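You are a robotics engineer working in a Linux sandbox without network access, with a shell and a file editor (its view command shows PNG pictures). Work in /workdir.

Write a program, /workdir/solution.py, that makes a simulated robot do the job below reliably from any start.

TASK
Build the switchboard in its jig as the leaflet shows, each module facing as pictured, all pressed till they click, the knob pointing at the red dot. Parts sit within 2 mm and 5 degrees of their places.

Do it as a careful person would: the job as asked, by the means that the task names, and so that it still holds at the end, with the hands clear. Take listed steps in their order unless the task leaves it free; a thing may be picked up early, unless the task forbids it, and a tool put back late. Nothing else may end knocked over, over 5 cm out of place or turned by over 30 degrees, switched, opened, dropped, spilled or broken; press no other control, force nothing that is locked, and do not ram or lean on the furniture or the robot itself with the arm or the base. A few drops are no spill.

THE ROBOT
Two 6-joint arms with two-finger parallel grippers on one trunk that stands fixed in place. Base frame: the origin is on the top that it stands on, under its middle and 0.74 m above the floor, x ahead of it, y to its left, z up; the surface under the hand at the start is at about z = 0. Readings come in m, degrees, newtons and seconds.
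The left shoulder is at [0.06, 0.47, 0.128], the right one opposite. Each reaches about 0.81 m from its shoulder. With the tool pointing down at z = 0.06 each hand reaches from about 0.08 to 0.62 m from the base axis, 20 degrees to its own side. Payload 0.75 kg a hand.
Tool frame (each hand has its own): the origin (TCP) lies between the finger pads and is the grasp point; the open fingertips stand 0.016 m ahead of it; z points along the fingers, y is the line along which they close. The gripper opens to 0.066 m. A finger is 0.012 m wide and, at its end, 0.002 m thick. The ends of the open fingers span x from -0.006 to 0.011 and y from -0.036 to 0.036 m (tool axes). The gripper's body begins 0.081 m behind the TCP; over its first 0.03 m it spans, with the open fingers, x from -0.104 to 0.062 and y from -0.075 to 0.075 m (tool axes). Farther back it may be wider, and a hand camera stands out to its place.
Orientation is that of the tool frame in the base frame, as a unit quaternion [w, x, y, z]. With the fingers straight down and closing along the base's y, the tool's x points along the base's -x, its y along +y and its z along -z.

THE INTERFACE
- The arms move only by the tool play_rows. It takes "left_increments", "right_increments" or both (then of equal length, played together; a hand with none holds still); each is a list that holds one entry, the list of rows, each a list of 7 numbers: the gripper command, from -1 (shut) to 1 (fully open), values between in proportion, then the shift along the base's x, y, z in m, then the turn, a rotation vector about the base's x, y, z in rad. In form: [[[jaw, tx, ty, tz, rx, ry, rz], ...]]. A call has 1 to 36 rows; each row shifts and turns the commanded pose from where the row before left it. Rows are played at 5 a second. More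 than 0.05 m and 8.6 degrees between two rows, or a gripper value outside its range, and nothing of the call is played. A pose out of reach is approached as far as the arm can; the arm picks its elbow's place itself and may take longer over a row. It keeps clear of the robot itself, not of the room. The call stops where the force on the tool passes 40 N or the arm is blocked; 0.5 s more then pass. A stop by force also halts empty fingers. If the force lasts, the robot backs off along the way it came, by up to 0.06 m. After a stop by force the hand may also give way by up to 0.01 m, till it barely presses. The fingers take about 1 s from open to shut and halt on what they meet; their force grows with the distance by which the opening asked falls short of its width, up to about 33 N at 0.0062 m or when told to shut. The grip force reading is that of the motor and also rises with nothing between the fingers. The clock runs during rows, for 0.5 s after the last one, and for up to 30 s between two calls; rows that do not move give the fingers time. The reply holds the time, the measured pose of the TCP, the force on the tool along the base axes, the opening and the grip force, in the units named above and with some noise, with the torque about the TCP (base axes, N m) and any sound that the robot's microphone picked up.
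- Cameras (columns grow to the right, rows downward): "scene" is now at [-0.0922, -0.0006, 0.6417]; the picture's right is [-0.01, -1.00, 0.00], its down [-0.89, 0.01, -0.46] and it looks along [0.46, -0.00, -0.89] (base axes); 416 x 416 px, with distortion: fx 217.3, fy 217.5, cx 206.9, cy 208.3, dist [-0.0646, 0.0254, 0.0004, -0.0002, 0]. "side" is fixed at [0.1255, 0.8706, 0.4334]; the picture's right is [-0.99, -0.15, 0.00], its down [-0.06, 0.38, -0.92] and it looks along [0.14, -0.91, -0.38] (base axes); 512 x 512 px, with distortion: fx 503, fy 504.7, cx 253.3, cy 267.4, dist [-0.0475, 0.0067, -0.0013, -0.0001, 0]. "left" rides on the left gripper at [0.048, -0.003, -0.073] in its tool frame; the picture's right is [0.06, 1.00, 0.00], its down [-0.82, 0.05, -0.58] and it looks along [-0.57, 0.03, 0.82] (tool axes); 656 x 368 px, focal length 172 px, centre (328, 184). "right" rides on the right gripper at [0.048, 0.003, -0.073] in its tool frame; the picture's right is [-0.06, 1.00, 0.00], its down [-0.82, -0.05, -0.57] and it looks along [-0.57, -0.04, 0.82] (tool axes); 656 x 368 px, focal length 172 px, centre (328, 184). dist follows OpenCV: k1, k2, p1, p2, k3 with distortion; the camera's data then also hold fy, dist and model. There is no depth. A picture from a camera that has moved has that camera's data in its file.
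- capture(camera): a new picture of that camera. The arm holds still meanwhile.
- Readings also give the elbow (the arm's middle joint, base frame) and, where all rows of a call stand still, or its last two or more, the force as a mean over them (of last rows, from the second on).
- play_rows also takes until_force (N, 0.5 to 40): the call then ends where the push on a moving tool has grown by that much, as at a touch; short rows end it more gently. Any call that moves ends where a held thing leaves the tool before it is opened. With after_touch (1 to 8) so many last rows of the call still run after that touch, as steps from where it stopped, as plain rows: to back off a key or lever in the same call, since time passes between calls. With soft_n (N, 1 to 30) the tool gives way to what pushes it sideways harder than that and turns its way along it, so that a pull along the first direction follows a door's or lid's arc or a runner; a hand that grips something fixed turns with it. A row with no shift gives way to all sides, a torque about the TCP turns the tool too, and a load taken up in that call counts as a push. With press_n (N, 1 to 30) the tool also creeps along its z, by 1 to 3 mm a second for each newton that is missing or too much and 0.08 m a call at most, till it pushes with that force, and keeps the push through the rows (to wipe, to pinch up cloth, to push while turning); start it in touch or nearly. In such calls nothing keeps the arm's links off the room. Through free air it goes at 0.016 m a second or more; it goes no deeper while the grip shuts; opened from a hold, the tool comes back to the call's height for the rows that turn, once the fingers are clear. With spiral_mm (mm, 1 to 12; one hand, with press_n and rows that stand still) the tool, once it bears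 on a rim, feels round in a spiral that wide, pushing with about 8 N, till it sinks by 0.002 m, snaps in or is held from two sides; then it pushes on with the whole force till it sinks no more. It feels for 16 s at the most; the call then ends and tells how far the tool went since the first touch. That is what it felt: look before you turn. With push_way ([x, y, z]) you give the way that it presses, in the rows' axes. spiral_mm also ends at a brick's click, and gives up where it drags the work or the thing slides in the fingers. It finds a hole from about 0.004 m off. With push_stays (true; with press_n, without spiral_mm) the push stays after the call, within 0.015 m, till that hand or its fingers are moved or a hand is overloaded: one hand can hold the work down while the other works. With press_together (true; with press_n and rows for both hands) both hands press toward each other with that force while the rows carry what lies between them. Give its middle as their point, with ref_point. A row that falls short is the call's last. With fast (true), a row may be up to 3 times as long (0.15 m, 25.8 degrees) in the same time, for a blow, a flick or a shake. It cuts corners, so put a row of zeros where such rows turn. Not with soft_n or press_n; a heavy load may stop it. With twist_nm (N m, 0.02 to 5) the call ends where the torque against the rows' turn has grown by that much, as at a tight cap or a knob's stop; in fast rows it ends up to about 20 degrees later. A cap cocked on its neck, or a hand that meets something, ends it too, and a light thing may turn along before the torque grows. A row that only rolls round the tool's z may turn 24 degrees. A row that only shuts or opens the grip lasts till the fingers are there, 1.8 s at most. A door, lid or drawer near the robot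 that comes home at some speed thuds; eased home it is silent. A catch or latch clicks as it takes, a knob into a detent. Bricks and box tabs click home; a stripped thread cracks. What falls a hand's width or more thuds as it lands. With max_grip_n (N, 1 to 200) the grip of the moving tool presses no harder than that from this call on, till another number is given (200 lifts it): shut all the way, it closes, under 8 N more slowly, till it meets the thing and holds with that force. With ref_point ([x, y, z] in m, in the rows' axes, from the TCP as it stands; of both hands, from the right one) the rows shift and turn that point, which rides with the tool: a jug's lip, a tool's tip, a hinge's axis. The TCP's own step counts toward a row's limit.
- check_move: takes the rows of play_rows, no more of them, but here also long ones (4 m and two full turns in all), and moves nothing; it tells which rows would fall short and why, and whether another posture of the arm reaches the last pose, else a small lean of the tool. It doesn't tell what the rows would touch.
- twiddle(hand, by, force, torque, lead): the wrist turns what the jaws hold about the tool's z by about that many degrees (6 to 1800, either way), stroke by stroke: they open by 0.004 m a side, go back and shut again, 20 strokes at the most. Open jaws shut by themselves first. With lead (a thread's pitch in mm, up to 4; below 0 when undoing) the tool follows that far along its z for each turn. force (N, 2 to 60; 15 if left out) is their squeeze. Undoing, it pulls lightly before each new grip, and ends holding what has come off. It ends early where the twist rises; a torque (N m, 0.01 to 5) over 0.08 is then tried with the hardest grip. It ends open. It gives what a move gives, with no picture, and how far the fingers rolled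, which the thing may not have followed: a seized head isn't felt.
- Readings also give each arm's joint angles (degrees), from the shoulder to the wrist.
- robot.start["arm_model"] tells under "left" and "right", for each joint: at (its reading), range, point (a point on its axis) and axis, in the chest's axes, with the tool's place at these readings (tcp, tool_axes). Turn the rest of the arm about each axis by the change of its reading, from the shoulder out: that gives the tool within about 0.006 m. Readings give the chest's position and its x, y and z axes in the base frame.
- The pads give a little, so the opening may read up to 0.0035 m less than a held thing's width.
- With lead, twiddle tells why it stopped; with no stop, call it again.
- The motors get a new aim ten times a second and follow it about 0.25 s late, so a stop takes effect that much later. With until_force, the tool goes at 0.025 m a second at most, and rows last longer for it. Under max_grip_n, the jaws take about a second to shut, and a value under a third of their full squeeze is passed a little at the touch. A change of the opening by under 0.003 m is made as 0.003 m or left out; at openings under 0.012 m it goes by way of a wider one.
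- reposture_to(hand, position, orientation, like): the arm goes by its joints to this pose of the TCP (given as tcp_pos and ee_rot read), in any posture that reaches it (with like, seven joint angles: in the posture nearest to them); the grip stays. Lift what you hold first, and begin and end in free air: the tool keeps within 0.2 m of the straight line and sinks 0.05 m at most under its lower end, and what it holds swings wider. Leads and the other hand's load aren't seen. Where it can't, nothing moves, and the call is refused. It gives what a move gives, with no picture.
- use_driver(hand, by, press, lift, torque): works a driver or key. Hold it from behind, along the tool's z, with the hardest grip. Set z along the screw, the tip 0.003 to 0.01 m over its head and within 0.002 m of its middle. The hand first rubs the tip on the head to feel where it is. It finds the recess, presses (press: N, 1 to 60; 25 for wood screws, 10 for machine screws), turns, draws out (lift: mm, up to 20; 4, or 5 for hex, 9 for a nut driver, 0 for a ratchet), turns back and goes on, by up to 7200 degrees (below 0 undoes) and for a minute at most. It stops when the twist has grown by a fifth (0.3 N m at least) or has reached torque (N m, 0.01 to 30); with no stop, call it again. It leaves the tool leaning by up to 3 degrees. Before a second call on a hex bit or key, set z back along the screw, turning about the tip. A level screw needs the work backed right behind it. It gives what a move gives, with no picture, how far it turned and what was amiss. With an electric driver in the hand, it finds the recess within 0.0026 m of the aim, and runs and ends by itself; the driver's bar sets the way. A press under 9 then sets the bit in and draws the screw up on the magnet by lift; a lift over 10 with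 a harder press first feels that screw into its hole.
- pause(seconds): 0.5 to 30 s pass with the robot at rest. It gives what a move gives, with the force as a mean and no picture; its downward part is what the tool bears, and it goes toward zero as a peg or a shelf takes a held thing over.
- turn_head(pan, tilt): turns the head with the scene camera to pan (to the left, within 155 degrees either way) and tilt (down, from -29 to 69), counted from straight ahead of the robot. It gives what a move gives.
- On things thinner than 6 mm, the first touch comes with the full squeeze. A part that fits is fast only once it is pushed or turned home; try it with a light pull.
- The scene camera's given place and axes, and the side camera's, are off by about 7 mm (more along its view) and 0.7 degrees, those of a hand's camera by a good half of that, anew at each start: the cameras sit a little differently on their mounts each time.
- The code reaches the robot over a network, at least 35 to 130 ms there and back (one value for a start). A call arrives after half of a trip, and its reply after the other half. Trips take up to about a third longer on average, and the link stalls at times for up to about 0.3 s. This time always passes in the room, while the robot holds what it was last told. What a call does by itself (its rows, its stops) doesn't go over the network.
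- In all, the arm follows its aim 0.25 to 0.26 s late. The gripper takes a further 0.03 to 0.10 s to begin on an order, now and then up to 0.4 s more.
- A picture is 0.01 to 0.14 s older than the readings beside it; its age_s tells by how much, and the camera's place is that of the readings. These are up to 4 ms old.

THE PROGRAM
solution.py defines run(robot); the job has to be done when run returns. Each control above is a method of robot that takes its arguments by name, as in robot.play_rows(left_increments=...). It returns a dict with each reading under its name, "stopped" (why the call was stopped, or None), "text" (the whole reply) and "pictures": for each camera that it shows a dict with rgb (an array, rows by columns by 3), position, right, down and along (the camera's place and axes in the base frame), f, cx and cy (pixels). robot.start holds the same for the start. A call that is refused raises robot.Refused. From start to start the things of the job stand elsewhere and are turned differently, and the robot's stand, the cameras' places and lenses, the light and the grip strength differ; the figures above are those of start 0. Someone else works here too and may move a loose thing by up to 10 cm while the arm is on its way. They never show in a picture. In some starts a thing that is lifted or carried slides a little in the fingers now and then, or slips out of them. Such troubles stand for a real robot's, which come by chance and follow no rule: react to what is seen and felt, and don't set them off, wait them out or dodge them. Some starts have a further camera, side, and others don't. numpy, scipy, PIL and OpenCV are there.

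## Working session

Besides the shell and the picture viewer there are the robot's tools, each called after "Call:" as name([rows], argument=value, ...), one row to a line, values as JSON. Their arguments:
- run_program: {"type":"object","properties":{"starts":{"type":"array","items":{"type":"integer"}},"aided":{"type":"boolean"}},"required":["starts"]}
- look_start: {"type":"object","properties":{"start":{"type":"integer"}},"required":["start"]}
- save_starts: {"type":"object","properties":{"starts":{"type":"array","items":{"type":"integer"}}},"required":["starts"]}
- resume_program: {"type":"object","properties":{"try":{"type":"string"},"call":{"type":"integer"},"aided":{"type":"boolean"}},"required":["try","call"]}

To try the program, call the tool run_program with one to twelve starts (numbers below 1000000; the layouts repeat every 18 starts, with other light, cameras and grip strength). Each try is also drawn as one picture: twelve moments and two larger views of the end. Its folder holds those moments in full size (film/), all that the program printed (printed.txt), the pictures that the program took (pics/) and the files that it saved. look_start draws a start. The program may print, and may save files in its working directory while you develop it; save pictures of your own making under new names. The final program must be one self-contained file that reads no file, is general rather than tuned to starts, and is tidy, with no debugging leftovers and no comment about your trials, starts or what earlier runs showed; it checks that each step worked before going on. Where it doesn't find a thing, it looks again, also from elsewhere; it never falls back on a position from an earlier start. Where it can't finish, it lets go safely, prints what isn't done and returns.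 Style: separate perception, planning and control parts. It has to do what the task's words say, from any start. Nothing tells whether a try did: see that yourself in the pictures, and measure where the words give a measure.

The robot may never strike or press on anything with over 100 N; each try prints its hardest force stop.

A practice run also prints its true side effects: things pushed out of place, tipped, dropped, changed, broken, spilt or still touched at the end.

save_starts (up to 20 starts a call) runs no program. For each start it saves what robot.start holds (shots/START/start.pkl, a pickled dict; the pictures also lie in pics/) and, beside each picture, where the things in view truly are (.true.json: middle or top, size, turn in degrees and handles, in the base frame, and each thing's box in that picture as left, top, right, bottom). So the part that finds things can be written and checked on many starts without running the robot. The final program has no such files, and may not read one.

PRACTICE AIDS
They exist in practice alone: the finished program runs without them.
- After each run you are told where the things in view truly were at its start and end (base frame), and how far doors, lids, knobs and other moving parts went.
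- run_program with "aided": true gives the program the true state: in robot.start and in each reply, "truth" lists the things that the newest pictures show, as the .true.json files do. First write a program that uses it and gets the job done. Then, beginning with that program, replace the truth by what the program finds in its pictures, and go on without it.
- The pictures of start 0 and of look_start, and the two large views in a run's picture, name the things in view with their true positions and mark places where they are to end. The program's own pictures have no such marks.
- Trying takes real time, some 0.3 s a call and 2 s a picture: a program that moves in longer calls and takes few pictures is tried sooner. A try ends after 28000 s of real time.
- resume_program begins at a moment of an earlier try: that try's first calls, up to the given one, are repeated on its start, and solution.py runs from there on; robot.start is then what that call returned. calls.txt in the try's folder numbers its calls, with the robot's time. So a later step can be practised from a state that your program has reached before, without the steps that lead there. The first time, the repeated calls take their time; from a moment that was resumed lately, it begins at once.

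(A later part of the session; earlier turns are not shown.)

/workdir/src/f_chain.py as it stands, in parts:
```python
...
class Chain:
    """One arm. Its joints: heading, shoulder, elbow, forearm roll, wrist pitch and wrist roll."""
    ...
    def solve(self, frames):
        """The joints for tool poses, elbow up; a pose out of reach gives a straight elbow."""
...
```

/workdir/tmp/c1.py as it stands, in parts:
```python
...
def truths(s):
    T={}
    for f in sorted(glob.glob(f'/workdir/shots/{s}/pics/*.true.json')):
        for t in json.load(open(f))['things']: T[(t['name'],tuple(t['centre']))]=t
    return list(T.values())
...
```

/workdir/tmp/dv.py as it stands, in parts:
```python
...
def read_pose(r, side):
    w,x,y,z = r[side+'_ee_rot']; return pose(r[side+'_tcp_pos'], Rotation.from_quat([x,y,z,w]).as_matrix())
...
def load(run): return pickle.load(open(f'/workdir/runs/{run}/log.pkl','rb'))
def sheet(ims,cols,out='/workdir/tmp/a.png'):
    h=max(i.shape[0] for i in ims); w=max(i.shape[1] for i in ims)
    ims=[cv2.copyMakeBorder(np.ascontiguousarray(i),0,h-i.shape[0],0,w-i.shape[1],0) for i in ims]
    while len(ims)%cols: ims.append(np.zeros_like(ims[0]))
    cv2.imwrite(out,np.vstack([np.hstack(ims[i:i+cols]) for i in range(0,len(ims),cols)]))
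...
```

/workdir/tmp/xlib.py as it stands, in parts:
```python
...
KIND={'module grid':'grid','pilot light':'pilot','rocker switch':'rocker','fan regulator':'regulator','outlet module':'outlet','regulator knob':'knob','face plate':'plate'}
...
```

```bash
cd /workdir && cat src/h_arm.py tmp/rec.py tmp/xlib.py
```

```text
# ======================================================================================
# Control: moving an arm whose joints are soft and have friction
# ======================================================================================

FULL_OPENING = 66 * MM
MOST_ROWS, LONGEST_ROW, WIDEST_ROW = 36, 48 * MM, 8.4 * DEG


class Arm:
    """Aims each motor beyond its goal by the joint's sag and play, and corrects by the readings."""

    SAG = np.array([0, -1.75, -0.62, -0.35, -0.25, 0]) * DEG
    PLAY = np.array([0.13, 0.62, 0.30, 0.15, 0.17, 0.15]) * DEG
    PLAY_UNDER_LOAD = np.array([0, 0.68, 0, 0, 0, 0]) * DEG

    def __init__(self, robot, side):
        self.robot, self.side = robot, side
        self.chain = Chain(robot.start, side)
        self.model = ArmModel(self.chain)
        self.jaw, self.sounds = FULL_OPENING, []
        self._read(robot.start)
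        drawn = robot.start["arm_model"][side]
        axes = Rotation.from_matrix(np.transpose(drawn["tool_axes"])).as_matrix()
        self.stated_mount = inverse(pose(robot.start[side + "_tcp_pos"], axes)) @ View(robot.start["pictures"][side]).frame
        self.mount = self.stated_mount
        self.slack, self.bias = np.zeros(6), np.zeros(6)
        self.aim = self.joints + self._lead(self.joints, self.slack)

    @property
    def tool(self):
        """The true pose of the tool."""
        return self.model.tool(self.joints)

    def _read(self, reply):
        w, x, y, z = reply[self.side + "_ee_rot"]
        self.joints = self.chain.solve(pose(reply[self.side + "_tcp_pos"], Rotation.from_quat([x, y, z, w]).as_matrix()))
        self.opening = reply[self.side + "_grip_width"]
        self.force = np.array(reply.get(self.side + "_mean force", reply[self.side + "_force"]))

    def _play(self, joints):
        return self.PLAY + self.PLAY_UNDER_LOAD * np.abs(self.chain.loads(joints))

    def _lead(self, joints, slack):
        """How far the motors must aim beyond the joints, with the slack (-1 to 1) taken up."""
        return self.SAG * self.chain.loads(joints) + slack * self._play(joints) + self.bias

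    def _feel_slack(self):
        self.slack = np.clip((self.aim - self.joints - self._lead(self.joints, 0)) / self._play(self.joints), -1, 1)

    def _send(self, aims, rest, **options):
        """Plays the rows that take the motors through these aims. Tells whether all were played."""
        frames = [self.chain.forward(self.aim)]
        for frame in self.chain.forward(np.reshape(aims, (-1, 6))):
            frames.extend(straight_path(frames[-1], frame, LONGEST_ROW, WIDEST_ROW))
        frames = np.array(frames + frames[-1:] * rest)
        jaw = 2 * self.jaw / FULL_OPENING - 1
        rows = [[jaw, *step] for step in difference(frames[1:], frames[:-1]).tolist()]
        for first in range(0, len(rows), MOST_ROWS):
            reply = self.robot.play_rows(**{self.side + "_increments": [rows[first:first + MOST_ROWS]]}, **options)
            self._read(reply)
            self.reply = reply
            if reply["stopped"]:
                self.aim = self.joints + self._lead(self.joints, 0)
                self._feel_slack()
                return False
        self.aim = self.chain.solve(frames[-1])
        return True

    def follow_joints(self, path, rest=0, free=True, **options):
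        """Takes the joints along a path, a row for each entry; free says that nothing is in the way."""
        aims, previous, slack = [], self.joints, self.slack
        for joints in path:
            step = joints - previous
            slack = slack + np.minimum(np.abs(step) / (0.4 * self.PLAY), 1) * (np.sign(step) - slack)
            aims.append(joints + self._lead(joints, slack))
            previous = joints
        done = self._send(aims, rest, **options)
        if done and free:
            self.slack = slack
            self.bias = self.bias + self.aim - self.joints - self._lead(self.joints, slack)
        else:
            self._feel_slack()
        return done

    def follow(self, path, **options):
        return self.follow_joints(self.model.joints(np.array(path)), **options)

    def go(self, target, stride=25 * MM, **options):
        return self.follow(straight_path(self.tool, target, stride), **options)

    def trim(self, target, within, point=np.zeros(3), tries=4):
        """Brings a point of the tool sideways onto its target, by the wrist rather than the stiff joints."""
        scale = np.array([0.2 * MM, 0.2 * MM, 1.0 * MM, 0.4 * DEG, 0.4 * DEG, 0.15 * DEG])
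        freedom = np.array([0.1, 0.08, 0.15, 0.6, 0.6, 1.0]) * DEG
        for _ in range(tries):
            now = self.tool @ pose(point)
            error = difference(target @ pose(point), now) / scale
            if max(length(error[:2]), *np.abs(error[2:]) / 2) < within / scale[0]:
                return True
            slopes = difference(self.model.tool(self.joints + np.diag(freedom)) @ pose(point), now) / scale
            ease = 1 / max(1.0, length(error) / 8) ** 2
            step = freedom * np.linalg.solve(slopes @ slopes.T + ease * np.eye(6), slopes @ error)
            self.follow_joints([self.joints + step], rest=1)
        return False

    def set_jaw(self, opening, rest=1, **options):
        self.jaw = float(np.clip(opening, 0, FULL_OPENING))
        self._send([], rest, **options)
        self._feel_slack()

    def look(self):
        picture = self.robot.capture(camera=self.side)["pictures"][self.side]
        self.joints = self.chain.solve(View(picture).frame @ inverse(self.stated_mount))
        self._feel_slack()
        view = View(picture, self.tool @ self.mount)
        hide_fingers(view, self.tool, self.opening)
        return view
import pickle, time
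class Recorder:
    def __init__(s, robot, replay=None, upto=0):
        s.robot = robot; s.Refused = robot.Refused; s.t0 = time.time(); s.old = []
        if replay:
            L = [e for e in pickle.load(open(f'/workdir/runs/{replay}/log.pkl', 'rb')) if e[0] != 'note']
            s.start = s.unpack(L[0][2]); s.old = L[1:upto + 1]
        else: s.start = robot.start
        s.log = [('start', {}, s.pack(s.start), 0)]
    def pack(s, r):
        r = dict(r)
        if r.get('pictures'):
            r['pictures'] = {k: {**p, 'rgb': cv2.imencode('.png', np.asarray(p['rgb']))[1].tobytes()} for k, p in r['pictures'].items()}
        return r
    def unpack(s, r):
        r = dict(r)
        if r.get('pictures'): r['pictures'] = {k: {**p, 'rgb': cv2.imdecode(np.frombuffer(p['rgb'], np.uint8), 1)} for k, p in r['pictures'].items()}
        return r
    def note(s, *a): s.log.append(('note', {}, a, time.time() - s.t0))
    def __getattr__(s, name):
        def call(**kw):
            if s.old:
                e = s.old.pop(0); assert e[0] == name, ('replay differs', len(s.log), e[0], name); s.log.append(e)
                if isinstance(e[2], str): raise s.Refused(e[2])
                return s.unpack(e[2])
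            try:
                r = getattr(s.robot, name)(**kw)
            except s.Refused as e:
                s.log.append((name, kw, str(e), time.time() - s.t0)); raise
            s.log.append((name, kw, s.pack(r), time.time() - s.t0)); return r
        return call
    def save(s): pickle.dump(s.log, open('log.pkl', 'wb'))
DOWN=np.diag([-1.,1,-1])
PINCH=pose((FINGER_MIDDLE*MM,0,FINGER_TIP*MM))
KIND={'module grid':'grid','pilot light':'pilot','rocker switch':'rocker','fan regulator':'regulator','outlet module':'outlet','regulator knob':'knob','face plate':'plate'}
def extra(r): return [l for l in r['text'].split('\n') if not l.startswith(('left_','right_','clock','chest','head','left joints','right joints'))]
def mmdeg(d): return np.r_[d[:3]*1000,np.degrees(d[3:])].round(2)
def down(p,yaw,tilt=(0,0,0)): return pose(p,turn(np.array(tilt,float))@spin(2,yaw)@DOWN)
def transit(arm,T,z=0.13):
    a=arm.tool; up=shifted(a,Z*max(0,z-a[2,3])); over=shifted(T,Z*max(0,z-T[2,3]))
    q0,q1=arm.model.joints(up),arm.model.joints(over)
    n=int(max(2,np.ceil(np.abs(q1-q0).max()/(6*DEG)),np.ceil(length(up[:3,3]-over[:3,3])/.035)))
    mid=arm.model.tool(np.linspace(q0,q1,n+1)[1:]); mid[:,:3,3]=np.linspace(up[:3,3],over[:3,3],n+1)[1:]
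    P=list(straight_path(a,up,.03))+list(mid)+list(straight_path(over,T,.03))
    return arm.follow(P,rest=1)
def feasible(arm,T):
    q=np.degrees(arm.model.joints(T)); return q[2]>20 and abs(q[5])<168 and 20<q[4]<120 and q[1]>-165 and q[1]<-11
def fit_doubt(fit):
    return np.linalg.inv(fit.information+np.linalg.inv(spread(50*MM,20*DEG)))+spread(.6*MM,.25*DEG)
def search(view,shape,guess,doubt,others=(),r=0.01,yaws=(0,)):
    best=None
    for dy in yaws:
      for a,b in [(0,0)]+[(r*np.cos(t),r*np.sin(t)) for t in np.arange(6)*np.pi/3]:
        f=fit_edges(view,shape,moved(guess,np.array([a,b,0,0,0,dy])),doubt,others,reaches=(12,8,5,3,2))
        if best is None or f.agreement>best.agreement: best=f
        if best.agreement>.88: return best
    return best
def setup(R,jig):
    arms={s:Arm(R,s) for s in ('left','right')}
    for s,a in arms.items():
        a.park=down(a.chain.shoulder*[1,1,0]+[.25,0,.25],0); transit(a,a.park)
    v=View(R.capture(camera='scene')['pictures']['scene'])
    f=search(v,SHAPES['jig'],jig,spread(15*MM,1*DEG,5*DEG,8*MM)); c=v.eye+(f.frame[:3,3]-v.eye)*v.eye[2]/(v.eye[2]-f.frame[2,3])
    jig=flat_pose(c[0],c[1],0,yaw_of(f.frame)); print('jig',f.agreement,c.round(4),np.degrees(yaw_of(jig)))
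    for s,a in arms.items():
        hd=np.arctan2(*(jig[:3,3]-a.chain.shoulder)[1::-1]); H=spin(2,hd)
        transit(a,down(a.chain.shoulder*[1,1,0]+H@[.25,0,.10],hd))
        pic=R.capture(camera=s)['pictures'][s]; a.mount,ag=find_mount(pic,a.stated_mount,a.opening); print(s,'mount',ag)
        for k,(dr,dt,z,yaw,tr,tt) in enumerate([(-.05,0,.15,0,0,0),(-.03,.03,.11,80,0,0),(-.04,-.03,.12,-80,0,0),(-.08,0,.13,0,0,-25),(-.06,.04,.13,0,-25,0),(-.06,-.04,.13,-30,25,0),(-.01,0,.10,-150,0,-10)]):
            T=down(jig[:3,3]+H@[dr,dt,z],hd+yaw*DEG,H@[tr*DEG,tt*DEG,0])
            if not feasible(a,T): print('skip',k); continue
            transit(a,T,.1); v=a.look()
            f=search(v,SHAPES['jig'],jig,spread(20*MM,5*DEG) if k<2 else spread(8*MM,3*DEG),r=.015,yaws=(0,.1,-.1))
            print(s,k,round(f.agreement,2),mmdeg(difference(f.frame,jig)))
            if f.agreement>.7: a.model.learn(a.joints,inverse(a.tool)@f.frame,jig,fit_doubt(f))
        transit(a,a.park)
    return arms,jig
def lying(x,y,yaw,side):
    R=turn(Z*yaw)@turn(Y*side*85*DEG)
    return pose(np.array([x,y,0.011])-R@np.array([0,0,.0165]),R)
def restore(robot,run,upto,zfix=0):
    """arms in the state after call upto of an earlier run, with its calibration"""
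    R=Recorder(robot,run,upto); old=R.old; R.old=[]; R.log+=old
    jig,S=pickle.load(open(f'/workdir/runs/010_start0/state.pkl','rb')); arms={}
    for s in S:
        a=arms[s]=Arm(R,s); a.mount,a.model.errors=S[s][:2]; a.model.errors[12]+=.0025
        C=a.chain.forward(a.aim)
        for n,kw,r,t in old:
            if n=='play_rows':
                for row in kw.get(s+'_increments',[[]])[0]: C=moved(C,np.array(row[1:])); a.jaw=(row[0]+1)*.033
                a._read(r)
        a.aim=a.chain.solve(C); a._feel_slack(); a.park=down(a.chain.shoulder*[1,1,0]+[.25,0,.25],0)
    return R,arms,jig
def tilted(size,corner,inset,depth,share,rise=5*MM):
    """pose of a part's bottom in the slot frame, a corner low"""
    half=np.array([*size,0])/2*[*corner,0]
    Rm=turn(share*rise*np.array([-corner[1]/size[1],corner[0]/size[0],0]))
    return pose(half+np.array([*corner,0])*(.55*MM-inset)-Z*depth-Rm@half,Rm)
```

```bash
cd /workdir && cat tmp/e3.py tmp/e4.py tmp/dv.py tmp/c1.py tmp/c4.py tmp/mont.py build.py
```

```text
def run(robot):
    R=Recorder(robot); np.set_printoptions(suppress=True,linewidth=200)
    try:
        arms,jig=setup(R,flat_pose(.337,-.035,0,-np.pi/2))
        pickle.dump((jig,{s:(a.mount,a.model.errors,a.model.sightings,a.aim,a.slack,a.bias) for s,a in arms.items()}),open('state.pkl','wb'))
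        a=arms['left']; g=flat_pose(.228,.243,0,94*DEG)
        G=[pose((-11.5*MM,0,2.5*MM),spin(2,k*np.pi/2)@DOWN)@inverse(PINCH) for k in (1,-1)]
        seat=jig@pose((0,0,RAIL_TOP*MM))
        G=[x for x in G if feasible(a,g@x) and feasible(a,seat@x)][0]
        transit(a,shifted(g@G,Z*.08),.1)
        for h in (.03,.012):
            v=a.look(); f=search(v,SHAPES['grid'],g,spread(6*MM,1*DEG,3*DEG,3*MM)); print('grid',f.agreement,mmdeg(difference(f.frame,g))); g=f.frame
            a.jaw=.044; a.go(shifted(g@G,Z*h),rest=2); print(mmdeg(difference(a.tool,shifted(g@G,Z*h))))
        a.go(g@G,stride=.004,rest=2); print('at grasp',mmdeg(difference(a.tool,g@G)),a.force)
        a.set_jaw(0); print('grip',a.opening,extra(a.reply),a.reply['left_gripper_force'])
        a.go(shifted(a.tool,Z*.04),stride=.01,rest=2)
        v=a.look(); f=fit_edges(v,SHAPES['grid'],a.tool@inverse(G),spread(3*MM,3*DEG)); held=inverse(a.tool)@f.frame
        print('held',f.agreement,mmdeg(difference(f.frame,a.tool@inverse(G))))
        transit(a,shifted(seat,Z*.03)@inverse(held),.11)
        for h in (.014,.009,.009):
            v=a.look(); f=fit_edges(v,SHAPES['grid'],a.tool@held,spread(2*MM,2*DEG),[(SHAPES['jig'],jig)]); held=inverse(a.tool)@f.frame
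            fj=fit_edges(v,SHAPES['jig'],jig,spread(3*MM,.7*DEG),[(SHAPES['grid'],f.frame)]); print('jig',fj.agreement,fj.count,mmdeg(difference(fj.frame,jig)))
            jig=fj.frame; seat=jig@pose((0,0,RAIL_TOP*MM)); print('  grid',f.agreement,f.count,mmdeg(difference(f.frame,seat)))
            T=shifted(seat,Z*h)@inverse(held); a.go(T,stride=.005,rest=2); print('  went',mmdeg(difference(a.tool,T)))
            for i in range(3):
                ok=a.trim(T,.3*MM,held[:3,3],tries=1); print('  trim',mmdeg(difference(a.tool,T)))
                if ok: break
        for h in (.005,.002,-.001,-.004):
            T=shifted(seat,Z*h)@inverse(held); a.go(T,stride=.002,rest=3,free=False); print('down',h,mmdeg(difference(a.tool@held,seat)),a.force,extra(a.reply))
        a.look(); a.set_jaw(.04); a.go(shifted(a.tool,Z*.06),stride=.015,rest=2)
        v=a.look(); f=fit_edges(v,SHAPES['grid'],seat,spread(2*MM,2*DEG),[(SHAPES['jig'],jig)]); fj=fit_edges(v,SHAPES['jig'],jig,spread(3*MM,.7*DEG),[(SHAPES['grid'],f.frame)])
        print('end',f.agreement,fj.agreement,mmdeg(difference(f.frame,fj.frame)))
        transit(a,a.park)
    finally: R.save()
def run(robot):
    np.set_printoptions(suppress=True,linewidth=200)
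    R,arms,jig=restore(robot,'010_start0',72)
    try:
        a=arms['right']; g=flat_pose(.192,-.292,0,153*DEG); S=SHAPES['outlet']
        grid=jig@pose((0,0,.030)); slot=pose((.069,0,.010))
        G=[pose((0,0,21*MM),spin(2,k*np.pi)@DOWN)@inverse(PINCH) for k in (0,1)]
        G=[x for x in G if feasible(a,g@x) and feasible(a,grid@slot@x)][0]
        transit(a,shifted(g@G,Z*.07),.1)
        for h in (.03,.012):
            v=a.look(); f=search(v,S,g,spread(6*MM,1*DEG,3*DEG,3*MM),r=.005); print('part',round(f.agreement,2),mmdeg(difference(f.frame,g))); g=f.frame
            a.go(shifted(g@G,Z*h),rest=2)
        a.go(g@G,stride=.004,rest=2); print('at grasp',mmdeg(difference(a.tool,g@G)),a.force)
        a.set_jaw(0); print('grip',a.opening,extra(a.reply))
        a.go(shifted(a.tool,Z*.04),stride=.01,rest=2)
        v=a.look(); f=fit_edges(v,S,a.tool@inverse(G),spread(3*MM,3*DEG)); held=inverse(a.tool)@f.frame
        print('held',f.agreement,mmdeg(difference(f.frame,a.tool@inverse(G))))
        transit(a,shifted(grid@slot,Z*.025)@inverse(held),.11)
        def see():
            nonlocal held,grid
            v=a.look(); f=fit_edges(v,S,a.tool@held,spread(1*MM,1*DEG),[(SHAPES['grid'],grid),(SHAPES['jig'],jig)],reaches=(4,3,2)); held=inverse(a.tool)@f.frame
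            fj=fit_edges(v,SHAPES['grid'],grid,spread(2*MM,.7*DEG),[(S,f.frame),(SHAPES['jig'],jig)],reaches=(6,4,2)); d=mmdeg(difference(fj.frame,grid)); grid=fj.frame
            print('  see',round(f.agreement,2),round(fj.agreement,2),d)
        def rel(): return mmdeg(difference(inverse(grid@slot)@a.tool@held,np.eye(4)))
        def to(P,**kw): a.go(grid@slot@P@inverse(held),**kw)
        see()
        for off in [(0,0),(1.3,0),(0,1.3),(-1,-1)]:
            O=pose((off[0]*MM,off[1]*MM,0))
            to(O@pose((0,0,.012)),stride=.005,rest=1); see(); to(O@pose((0,0,.003)),stride=.002,rest=1); print('plain',off,rel())
            to(O@pose((0,0,-.005)),stride=.0015,rest=2,free=False); print('   ->',rel(),a.force,extra(a.reply))
            a.go(shifted(a.tool,Z*.028),stride=.005)
        size=(42.2*MM,41.3*MM); c=(1,1)
        for off in [(0,0),(1,1),(-1,-1),(1,-1)]:
            O=pose((off[0]*MM,off[1]*MM,0))
            to(O@tilted(size,c,1.2*MM,-.010,1),stride=.005,rest=1); see(); 
            to(O@tilted(size,c,1.2*MM,.0025,1),stride=.002,rest=1,free=False); print('tilt',off,mmdeg(difference(inverse(grid@slot)@a.tool@held,O@tilted(size,c,1.2*MM,.0025,1))),a.force)
            P=[tilted(size,c,i*MM,d*MM,s) for i,d,s in ((0,2.5,1),(-1,2.5,1),(-2,2.5,1),(-2,3,1),(-2,4,.85),(-2,5,.7),(-2,6,.55),(-2,7,.4),(-1.5,7.5,.2),(-1,8,0),(0,8,0))]
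            a.follow([grid@slot@O@p@inverse(held) for p in P],rest=2,free=False); print('   ->',rel(),a.force,extra(a.reply))
            if off!=(1,-1): a.go(shifted(a.tool,Z*.028),stride=.005)
        for d in (12,15,17,19,21,23,25):
            to(pose((0,0,-d*MM)),stride=.002,rest=2,free=False); print('push',d,rel(),a.force,extra(a.reply))
        see(); a.set_jaw(.056); a.go(shifted(a.tool,Z*.06),stride=.015,rest=2); a.look()
        transit(a,a.park)
    finally: R.save()
import pickle,numpy as np,sys,glob,cv2
_g={}
for _n in sorted(glob.glob('/workdir/src/*.py'))+['/workdir/tmp/rec.py','/workdir/tmp/xlib.py']: exec(compile(open(_n).read(),_n,'exec'),_g)
globals().update(_g)
np.set_printoptions(precision=2,suppress=True,linewidth=200,sign=' ')
def read_pose(r, side):
    w,x,y,z = r[side+'_ee_rot']; return pose(r[side+'_tcp_pos'], Rotation.from_quat([x,y,z,w]).as_matrix())
def unpack(r):
    r=dict(r)
    if r.get('pictures'): r['pictures']={k:{**p,'rgb':cv2.imdecode(np.frombuffer(p['rgb'],np.uint8),1)} for k,p in r['pictures'].items()}
    return r
def load(run): return pickle.load(open(f'/workdir/runs/{run}/log.pkl','rb'))
def sheet(ims,cols,out='/workdir/tmp/a.png'):
    h=max(i.shape[0] for i in ims); w=max(i.shape[1] for i in ims)
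    ims=[cv2.copyMakeBorder(np.ascontiguousarray(i),0,h-i.shape[0],0,w-i.shape[1],0) for i in ims]
    while len(ims)%cols: ims.append(np.zeros_like(ims[0]))
    cv2.imwrite(out,np.vstack([np.hstack(ims[i:i+cols]) for i in range(0,len(ims),cols)]))
def draw(view,things,sc=2,gamma=0.6):
    im=cv2.resize((255*(view.rgb/255)**gamma).astype(np.uint8),None,fx=sc,fy=sc,interpolation=cv2.INTER_CUBIC)
    for i,(sh,fr) in enumerate(things):
        o=Outline(view,sh,fr,[t for j,t in enumerate(things) if j!=i])
        if len(o)==0: continue
        px,_=o.in_picture(view,fr); off,cl=o.search(view,fr,2)
        for u,a,c in zip(px,off,cl):
            cv2.circle(im,tuple(np.round(((u+.5)*sc-.5)*8).astype(int)),8,(255,255,0) if abs(a)<.9 and c>.35 else (255,0,0),-1,cv2.LINE_AA,3)
    return im[:,:,::-1]
import sys; sys.path.insert(0,'/workdir/tmp')
from dv import *
import json
def truths(s):
    T={}
    for f in sorted(glob.glob(f'/workdir/shots/{s}/pics/*.true.json')):
        for t in json.load(open(f))['things']: T[(t['name'],tuple(t['centre']))]=t
    return list(T.values())
def guesses(t):
    x,y,z=t['centre']; yaw=t['yaw']*DEG
    if t['tilt']>40: return [lying(x,y,yaw+k*np.pi,sd) for sd in (1,-1) for k in (0,)]
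    return [flat_pose(x,y,0,yaw)]
if __name__=='__main__':
    ims=[]
    for s in range(18):
        st=pickle.load(open(f'shots/{s}/start.pkl','rb'))
        ims.append(st['pictures']['scene']['rgb'][70:400:,20:396,::-1])
    sheet([cv2.resize(i,None,fx=.68,fy=.68,interpolation=cv2.INTER_AREA) for i in ims],6)
import sys,time; sys.path.insert(0,'/workdir/tmp')
from c1 import *
ims=[]
for s in range(18):
    st=pickle.load(open(f'shots/{s}/start.pkl','rb')); v=View(st['pictures']['scene']); T=truths(s); t0=time.time()
    jig=find_large(v,'jig',(.28,0,0),.3); leaf=find_leaflet(v,jig.frame); t1=time.time()
    big={k:find_large(v,k,(.25,0,0),.55) for k in ('grid','plate')}; t2=time.time()
    msg=f'{s} jig {jig.frame[:2,3].round(3)} {jig.score*1e4:.0f}'
    for t in T:
        k=KIND.get(t['name'],'leaf')
        if k in big: msg+=f" {k} "+(f"{(big[k].frame[:2,3]-t['centre'][:2])*1000} {wrap(yaw_of(big[k].frame)/DEG-t['yaw'],180):.1f} {big[k].score*1e4:.0f}" if big[k] else 'None')
        if k=='leaf' and leaf is not None: msg+=f" leaf {(inverse(flat_pose(*t['centre'][:2],0,t['yaw']*DEG))@leaf)[:2,3]*1000} {yaw_of(leaf)/DEG-t['yaw']:.1f}"
    if leaf is None: msg+=' NO LEAF'
    def explained(P):
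        m=np.zeros(P.shape[:2],bool)
        for p in [jig]+[b for b in big.values() if b]: m|=(np.abs(carry(inverse(p.frame),P)[...,:2])<p.shape.half[:2]+.008).all(-1)
        if leaf is not None: l=carry(inverse(leaf),P); m|=(abs(l[...,0])<.23)&(l[...,1]>-.01)
        for c,r in (((0,0),.06),((.06,.47),.115),((.06,-.47),.115)): m|=np.hypot(P[...,0]-c[0],P[...,1]-c[1])<r
        return m
    tv=TopView(v); S=tv.specks(explained)
    small=[t for t in T if KIND.get(t['name']) in MODULE_KINDS+('knob',)]
    lab=''
    for p in S:
        d=[np.hypot(*(p[:2]-t['centre'][:2])) for t in small]; i=int(np.argmin(d)); lab+=f" {KIND[small[i]['name']][:2]}{d[i]*1000:.0f}" if d[i]<.035 else f' X({p[0]:.2f},{p[1]:.2f})'
    print(msg,f'{t1-t0:.1f} {t2-t1:.1f} {time.time()-t2:.1f}'); print('    ',lab,len(tv.table_places(.04)))
import sys,cv2,numpy as np
# usage: mont.py out cols scale rot files...
out,cols,sc,rot=sys.argv[1],int(sys.argv[2]),float(sys.argv[3]),int(sys.argv[4])
ims=[]
for f in sys.argv[5:]:
    crop=None
    if '@' in f: f,c=f.split('@'); crop=list(map(int,c.split(',')))
    im=cv2.imread(f)
    if crop: im=im[crop[1]:crop[3],crop[0]:crop[2]]
    if rot&1: im=im[::-1,::-1]
    if rot&2: im=(255*(im/255.)**0.6).astype(np.uint8)
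    im=cv2.resize(im,None,fx=sc,fy=sc,interpolation=cv2.INTER_CUBIC if sc>1 else cv2.INTER_AREA)
    cv2.putText(im,f.split('/')[-1][:-4],(3,14),0,0.5,(0,255,255),1)
    ims.append(im)
h=max(i.shape[0] for i in ims); w=max(i.shape[1] for i in ims)
ims=[cv2.copyMakeBorder(i,0,h-i.shape[0],0,w-i.shape[1],0) for i in ims]
while len(ims)%cols: ims.append(np.zeros_like(ims[0]))
cv2.imwrite(out,np.vstack([np.hstack(ims[i:i+cols]) for i in range(0,len(ims),cols)]))
import sys,glob
# build.py [extra files...]  -> solution.py
names=sorted(glob.glob('/workdir/src/*.py'))+sys.argv[1:]
open('/workdir/solution.py','w').write('\n\n'.join(open(n).read() for n in names))
```

View /workdir/start0/pics/000_scene.png

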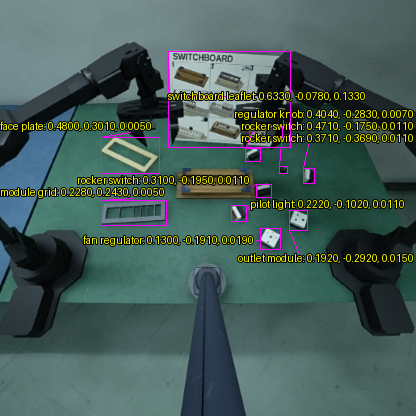

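```bash
cd /workdir && python3 - <<'E'
import sys; sys.path.insert(0,'tmp')
from c1 import *
ims=[]
for s in range(18):
    st=pickle.load(open(f'shots/{s}/start.pkl','rb'))
    im=st['pictures']['scene']['rgb'][40:400,0:416,::-1].copy(); cv2.putText(im,str(s),(5,20),0,.7,(0,255,255),2); ims.append(im)
    print(s, 'side' in st['pictures'], ' | '.join(f"{KIND.get(t['name'],t['name'])[:4]} {t['centre'][0]:.2f},{t['centre'][1]:.2f} y{t['yaw']:.0f}{' L' if t.get('tilt',0)>40 else ''}" for t in truths(s)))
sheet(ims[:9],3,'tmp/a.png'); sheet(ims[9:],3,'tmp/b.png')
E
cat shots/0/pics/000_scene.true.json | head -c 1500
```

```text
0 True grid 0.23,0.24 y94 | pilo 0.22,-0.10 y-67 L | rock 0.31,-0.20 y-166 L | rock 0.37,-0.37 y-105 L | rock 0.47,-0.17 y-147 L | regu 0.13,-0.19 y57 | outl 0.19,-0.29 y153 | knob 0.40,-0.28 y-153 | plat 0.48,0.30 y-120 | swit 0.63,-0.08 y-95
1 True grid 0.20,0.24 y167 | pilo 0.45,-0.03 y-74 L | rock 0.17,-0.07 y-167 L | rock 0.18,-0.32 y-54 L | rock 0.34,-0.17 y-36 L | regu 0.27,-0.40 y167 | outl 0.33,-0.26 y-13 | knob 0.41,-0.18 y56 | plat 0.44,0.16 y84 | swit 0.62,0.03 y-86
2 True grid 0.07,0.17 y154 | pilo 0.27,-0.39 y-140 L | rock 0.08,-0.11 y6 L | rock 0.19,-0.29 y-50 L | rock 0.29,-0.23 y91 L | regu 0.36,-0.27 y-118 | outl 0.21,-0.14 y-109 | knob 0.36,0.07 y76 | plat 0.42,0.39 y-73 | swit 0.52,0.01 y-89
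3 True grid 0.20,0.30 y-65 | pilo 0.12,-0.30 y2 L | rock 0.37,-0.26 y-89 L | rock 0.22,-0.41 y94 L | rock 0.21,-0.22 y-56 L | regu 0.39,-0.53 y-63 | outl 0.44,-0.31 y-18 | knob 0.43,-0.19 y59 | plat 0.55,0.26 y4 | swit 0.62,-0.14 y-95
4 True grid 0.14,0.24 y-19 | pilo 0.14,-0.21 y-85 L | rock 0.29,-0.17 y-114 L | rock 0.34,-0.44 y135 L | rock 0.42,-0.03 y82 L | regu 0.21,0.01 y76 | outl 0.37,-0.27 y111 | knob 0.45,-0.15 y-162 | plat 0.41,0.34 y59 | swit 0.65,0.09 y-85
5 True grid 0.10,0.23 y-168 | pilo 0.21,0.08 y-172 L | rock 0.17,-0.05 y-122 L | rock 0.24,-0.38 y9 L | rock 0.23,-0.10 y-166 L | regu 0.35,-0.29 y-108 | outl 0.39,-0.13 y-83 | knob 0.32,-0.09 y-91 | plat 0.40,0.23 y98 | swit 0.60,-0.00 y-98
6 True grid 0.23,0.40 y-132 | pilo 0.03,-0.12 y-174 L | rock 0.13,-0.08 y111 L | rock 0.19,-0.18 y-10 L | rock 0.29,-0.16 y21 L | regu 0.40,-0.06 y-171 | outl 0.34,-0.28 y-165 | knob 0.39,-0.17 y109 | plat 0.46,0.34 y-6 | swit 0.58,-0.00 y-99
7 True grid 0.17,0.20 y-129 | pilo 0.38,-0.43 y-154 L | rock 0.17,-0.07 y14 L | rock 0.01,-0.33 y-99 L | rock 0.20,-0.18 y111 L | regu 0.21,-0.35 y-54 | outl 0.31,-0.34 y9 | knob 0.38,-0.19 y84 | plat 0.47,0.24 y-54 | swit 0.59,-0.17 y-93
8 True grid 0.09,0.16 y89 | pilo 0.13,-0.07 y-176 L | rock 0.05,-0.14 y-25 L | rock 0.27,-0.36 y90 L | rock 0.34,-0.21 y-113 L | regu 0.42,-0.35 y161 | outl 0.18,-0.37 y7 | knob 0.42,-0.28 y-131 | plat 0.37,0.30 y135 | swit 0.56,-0.09 y-88
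9 True grid 0.16,0.19 y77 | pilo 0.48,-0.11 y-93 L | rock 0.22,-0.16 y78 L | rock 0.16,-0.30 y64 L | rock 0.34,-0.18 y94 L | regu 0.35,-0.29 y-69 | outl 0.45,-0.29 y-87 | knob 0.41,-0.17 y67 | plat 0.38,0.41 y-107 | swit 0.65,0.04 y-93
10 True grid 0.15,0.08 y79 | pilo 0.28,-0.34 y148 L | rock 0.22,-0.20 y132 L | rock 0.13,-0.34 y54 L | rock 0.32,-0.17 y98 L | regu 0.48,-0.33 y-92 | outl 0.40,-0.24 y-117 | knob 0.49,-0.26 y142 | plat 0.47,0.42 y-50 | swit 0.64,-0.05 y-94
11 True grid 0.14,0.19 y-166 | pilo 0.15,-0.01 y-124 L | rock 0.18,-0.26 y-68 L | rock 0.29,-0.33 y-157 L | rock 0.28,-0.19 y13 L | regu 0.35,-0.48 y-8 | outl 0.38,-0.28 y97 | knob 0.41,0.01 y-169 | plat 0.35,0.39 y10 | swit 0.55,-0.03 y-89
12 True grid 0.11,0.27 y139 | pilo 0.18,-0.20 y-101 L | rock 0.14,-0.13 y-56 L | rock 0.23,-0.42 y58 | rock 0.42,-0.14 y77 L | regu 0.34,-0.38 y-140 | outl 0.38,-0.23 y-35 | knob 0.44,-0.01 y178 | plat 0.35,0.33 y-128 | swit 0.62,-0.10 y-88
13 True grid 0.15,0.26 y149 | pilo 0.46,-0.23 y115 L | rock 0.23,-0.26 y-33 L | rock 0.32,-0.44 y136 L | rock 0.46,-0.10 y103 L | regu 0.29,-0.53 y-26 | outl 0.34,-0.32 y-82 | knob 0.47,-0.38 y-23 | plat 0.50,0.20 y-88 | swit 0.61,-0.17 y-88
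14 True grid 0.39,-0.21 y-15 | pilo 0.22,0.35 y116 L | rock 0.29,0.13 y56 L | rock 0.26,0.23 y177 L | rock 0.18,0.15 y171 L | regu -0.01,0.16 y-142 | outl 0.13,0.22 y-81 | knob 0.05,0.29 y-57 | plat 0.13,-0.27 y163
15 True grid 0.14,0.10 y2 | pilo 0.49,-0.36 y-117 L | rock 0.17,-0.09 y23 L | rock 0.20,-0.42 y-134 L | rock 0.23,-0.22 y-152 L | regu 0.47,-0.48 y-137 | outl 0.35,-0.37 y6 | knob 0.44,-0.19 y167 | plat 0.25,0.33 y177 | swit 0.67,-0.16 y-86
16 True grid 0.10,0.17 y-76 | pilo 0.11,-0.15 y12 L | rock 0.14,-0.08 y17 L | rock 0.06,-0.30 y104 | rock 0.21,-0.16 y-133 L | regu 0.26,-0.29 y90 | outl 0.37,-0.17 y-122 | knob 0.37,-0.02 y-163 | plat 0.27,0.31 y-96 | swit 0.52,0.15 y-86
17 True grid 0.15,0.30 y-8 | pilo 0.24,-0.22 y4 L | rock 0.23,-0.04 y150 L | rock 0.21,-0.38 y-88 L | rock 0.26,-0.14 y177 L | regu 0.41,-0.36 y123 | outl 0.39,-0.25 y-84 | knob 0.33,-0.14 y-175 | plat 0.40,0.40 y-90 | swit 0.58,-0.07 y-98
{"time_s": 0.0, "things": [{"name": "module grid", "centre": [0.228, 0.243, 0.005], "size": [0.208, 0.074, 0.01], "yaw": 94.0, "tilt": 0, "foot_top_z": [0.0, 0.01], "box": [101, 200, 166, 225]}, {"name": "pilot light", "centre": [0.222, -0.102, 0.011], "size": [0.022, 0.045, 0.032], "yaw": -67.0, "tilt": 85, "foot_top_z": [-0.002, 0.023], "box": [231, 205, 246, 221]}, {"name": "rocker switch", "centre": [0.31, -0.195, 0.011], "size": [0.022, 0.045, 0.034], "yaw": -166.0, "tilt": 85, "foot_top_z": [-0.002, 0.023], "box": [256, 184, 271, 197]}, {"name": "rocker switch", "centre": [0.371, -0.369, 0.011], "size": [0.022, 0.045, 0.034], "yaw": -105.0, "tilt": 85, "foot_top_z": [-0.002, 0.023], "box": [303, 168, 314, 183]}, {"name": "rocker switch", "centre": [0.471, -0.175, 0.011], "size": [0.022, 0.045, 0.034], "yaw": -147.0, "tilt": 85, "foot_top_z": [-0.002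, 0.023], "box": [245, 148, 260, 161]}, {"name": "fan regulator", "centre": [0.13, -0.191, 0.019], "size": [0.045, 0.045, 0.038], "yaw": 57.0, "tilt": 0, "foot_top_z": [0.0, 0.038], "box": [260, 228, 280, 249]}, {"name": "outlet module", "centre": [0.192, -0.292, 0.015], "size": [0.045, 0.045, 0.03], "yaw": 153.0, "tilt": 0, "foot_top_z": [0.0, 0.03], "box": [289, 210, 307, 230]}, {"name": "regulator knob", "centre": [0.404, -0.283, 0.007], "size": [0.025, 0.025, 0.014], "yaw": -153.0, "tilt": 0, "foot_top_z": [0.0, 0.014], "box": [279, 166, 287, 173]}, {"name": "face plate", "centre": [0.48, 0.301, 0.005], "size": [0.218, 0.
```

View /workdir/tmp/a.png

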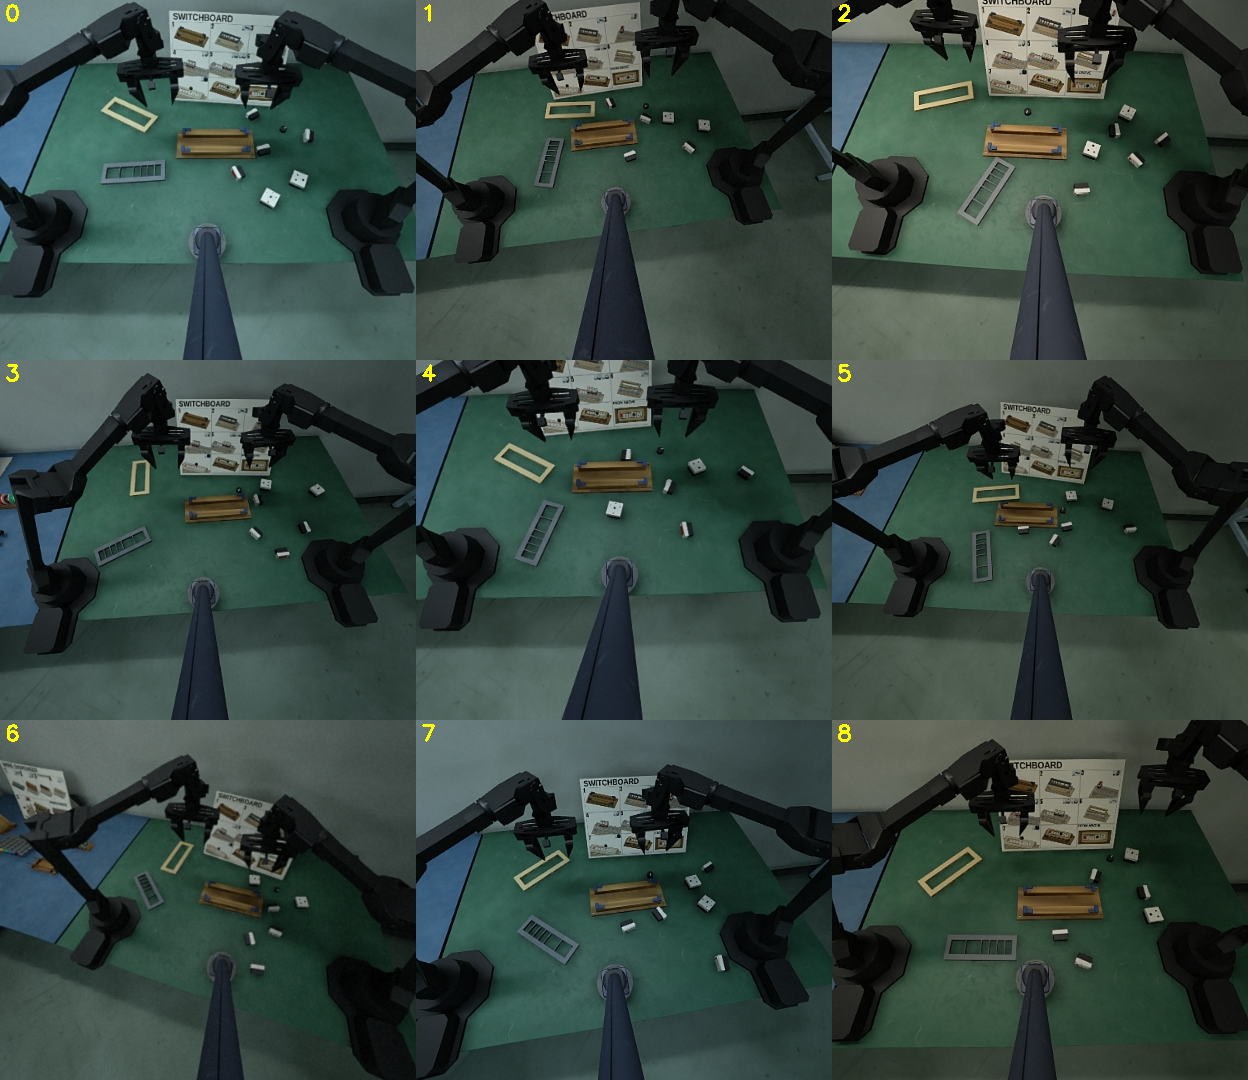

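View /workdir/tmp/b.png

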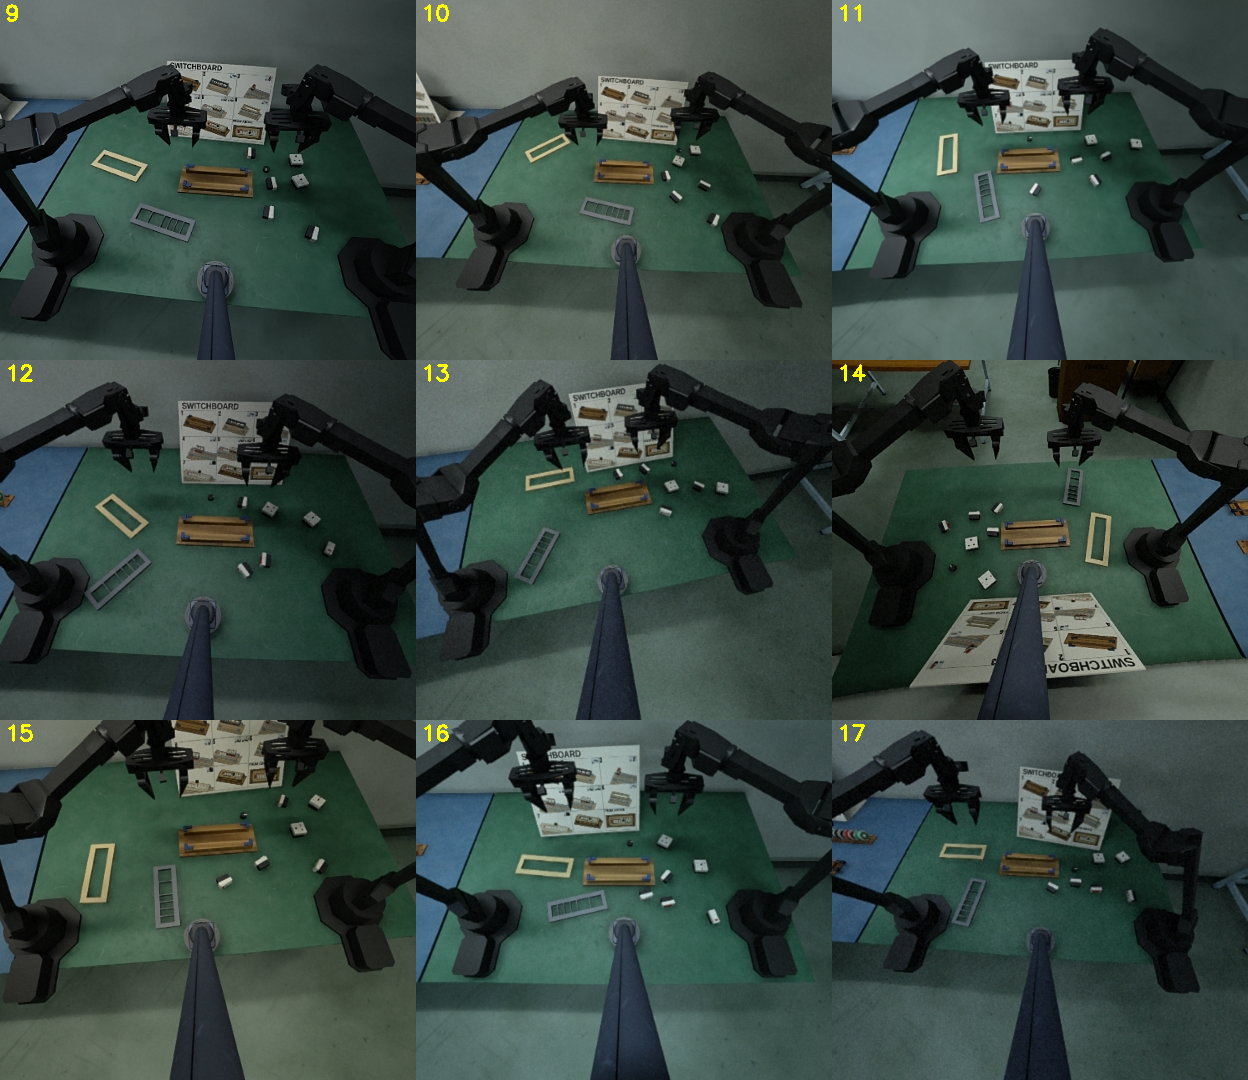

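```bash
cd /workdir && python3 - <<'E'
import sys; sys.path.insert(0,'tmp')
from c1 import *
st=pickle.load(open('shots/0/start.pkl','rb'))
for s in ('left','right'):
    m=st['arm_model'][s]; print(m['at'],m['range']); c=Chain(st,s); print(c.shoulder,c.upper,c.fore,c.hand, np.degrees(c.solve(read_pose(st,s))), st[s+'_joint angles'])
print(m['point'],m['axis'])
for s in range(18):
    st=pickle.load(open(f'shots/{s}/start.pkl','rb')); print(s,st['head pan, tilt'],st['pictures']['scene']['position'],st['left_tcp_pos'],st['right_tcp_pos'],st['chest position'])
E
ls runs/011_start0 runs/011_start0/film; cat runs/011_start0/calls.txt | tail -5
```

```text
[51.8, 16.69, 0.0, 68.55, 0.01, 95.46, 51.7] [[-175.0, 175.0], [-104.0, 70.0], [0.0, 0.0], [2.0, 178.0], [-175.0, 175.0], [-105.0, 126.0], [-175.0, 175.0]]
[ 0.06  0.47  0.13] 0.30588935908265913 0.29999341659443124 0.199814664126535 [-51.8  -62.17  57.49   0.01  95.26 -51.8 ] [51.8, 16.7, 0.0, 68.6, 0.0, 95.5, 51.7]
[51.0, 12.09, 0.0, 75.34, 0.04, 93.42, 50.91] [[-175.0, 175.0], [-104.0, 70.0], [0.0, 0.0], [2.0, 178.0], [-175.0, 175.0], [-105.0, 126.0], [-175.0, 175.0]]
[ 0.06 -0.47  0.13] 0.3058856976061483 0.29999103319932746 0.1997211556145217 [ 51.03 -66.72  64.18  -0.    93.28  50.92] [51.0, 12.1, 0.0, 75.3, 0.0, 93.4, 50.9]
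[[0.06, -0.47, -0.048], [0.06, -0.47, 0.0], [0.06, -0.47, 0.0], [0.1362, -0.3759, 0.2809], [0.2619, -0.2206, 0.2899], [0.3248, -0.143, 0.2944], [0.3237, -0.1442, 0.1897]] [[0.0, 0.0, 1.0], [-0.7772, 0.6293, 0.0], [0.0, 0.0, 0.0], [-0.7772, 0.6293, 0.0], [0.6286, 0.7764, 0.045], [-0.7772, 0.6292, 0.0006], [-0.0098, -0.0111, -0.9999]]
0 [-0.5, 62.3] [-0.09 -0.    0.64] [0.3319, 0.1244, 0.2234] [0.3228, -0.145, 0.2228] [-0.0001, -0.0, 0.1282]
1 [-7.3, 68.8] [-0.1  -0.01  0.63] [0.3378, 0.1069, 0.2228] [0.3134, -0.1653, 0.2688] [0.0001, 0.0001, 0.1281]
2 [3.4, 68.6] [-0.1   0.    0.63] [0.3759, 0.2542, 0.224] [0.2805, -0.0744, 0.2535] [0.0001, -0.0002, 0.1279]
3 [-4.9, 62.1] [-0.09 -0.01  0.64] [0.3468, 0.0745, 0.2532] [0.3587, -0.2151, 0.2239] [0.0001, -0.0002, 0.1281]
4 [-1.3, 68.5] [-0.1  -0.    0.63] [0.3197, 0.1528, 0.2237] [0.3248, -0.1409, 0.2232] [0.0, -0.0001, 0.128]
5 [2.0, 63.5] [-0.09  0.    0.64] [0.316, 0.1605, 0.2239] [0.3363, -0.1113, 0.2602] [-0.0, -0.0, 0.1282]
6 [15.5, 56.7] [-0.09  0.02  0.65] [0.3057, 0.1799, 0.2903] [0.2847, -0.0505, 0.2492] [0.0001, -0.0001, 0.1277]
7 [-8.0, 56.4] [-0.09 -0.01  0.65] [0.3325, 0.1216, 0.2236] [0.3158, -0.1607, 0.2237] [-0.0, -0.0002, 0.1281]
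8 [-0.6, 60.1] [-0.09 -0.    0.64] [0.346, 0.075, 0.2226] [0.3712, -0.3175, 0.2733] [-0.0, 0.0001, 0.1281]
9 [5.4, 53.9] [-0.08  0.01  0.65] [0.3296, 0.1301, 0.2231] [0.3107, -0.1693, 0.2448] [-0.0, -0.0, 0.1281]
10 [3.2, 55.7] [-0.08  0.    0.65] [0.3203, 0.1523, 0.2233] [0.3652, -0.204, 0.2233] [-0.0002, -0.0, 0.1281]
11 [-2.9, 61.6] [-0.09 -0.    0.64] [0.3263, 0.1385, 0.2231] [0.317, -0.1595, 0.263] [0.0001, 0.0001, 0.1279]
12 [1.2, 58.8] [-0.09  0.    0.65] [0.37, 0.1955, 0.2235] [0.3244, -0.1419, 0.2235] [-0.0001, -0.0001, 0.128]
13 [-10.9, 64.9] [-0.1  -0.01  0.64] [0.3493, 0.0596, 0.2223] [0.3692, -0.1966, 0.2231] [0.0003, 0.0, 0.1279]
14 [-3.6, 65.8] [-0.1  -0.    0.64] [0.3299, 0.1301, 0.2668] [0.322, -0.1482, 0.2234] [0.0002, 0.0, 0.128]
15 [-5.4, 67.2] [-0.1  -0.01  0.64] [0.349, 0.0614, 0.2223] [0.3651, -0.2545, 0.224] [0.0001, -0.0, 0.128]
16 [0.4, 65.8] [-0.1   0.    0.64] [0.3019, 0.1859, 0.27] [0.3298, -0.1297, 0.2237] [-0.0001, 0.0001, 0.1281]
17 [3.8, 63.4] [-0.09  0.    0.64] [0.32, 0.27, 0.2703] [0.3516, -0.0443, 0.2222] [0.0, 0.0001, 0.128]
runs/011_start0:
calls.txt
film
film.png
log.pkl
pics
printed.txt
solution.py

runs/011_start0/film:
00_0s.png
01_25s.png
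02_41s.png
03_66s.png
04_88s.png
05_102s.png
06_128s.png
07_143s.png
08_171s.png
09_202s.png
10_225s.png
11_255s.png
132 245.3 s capture
133 246.8 s play_rows
134 248.6 s play_rows
135 248.7 s capture
136 254.7 s play_rows
```

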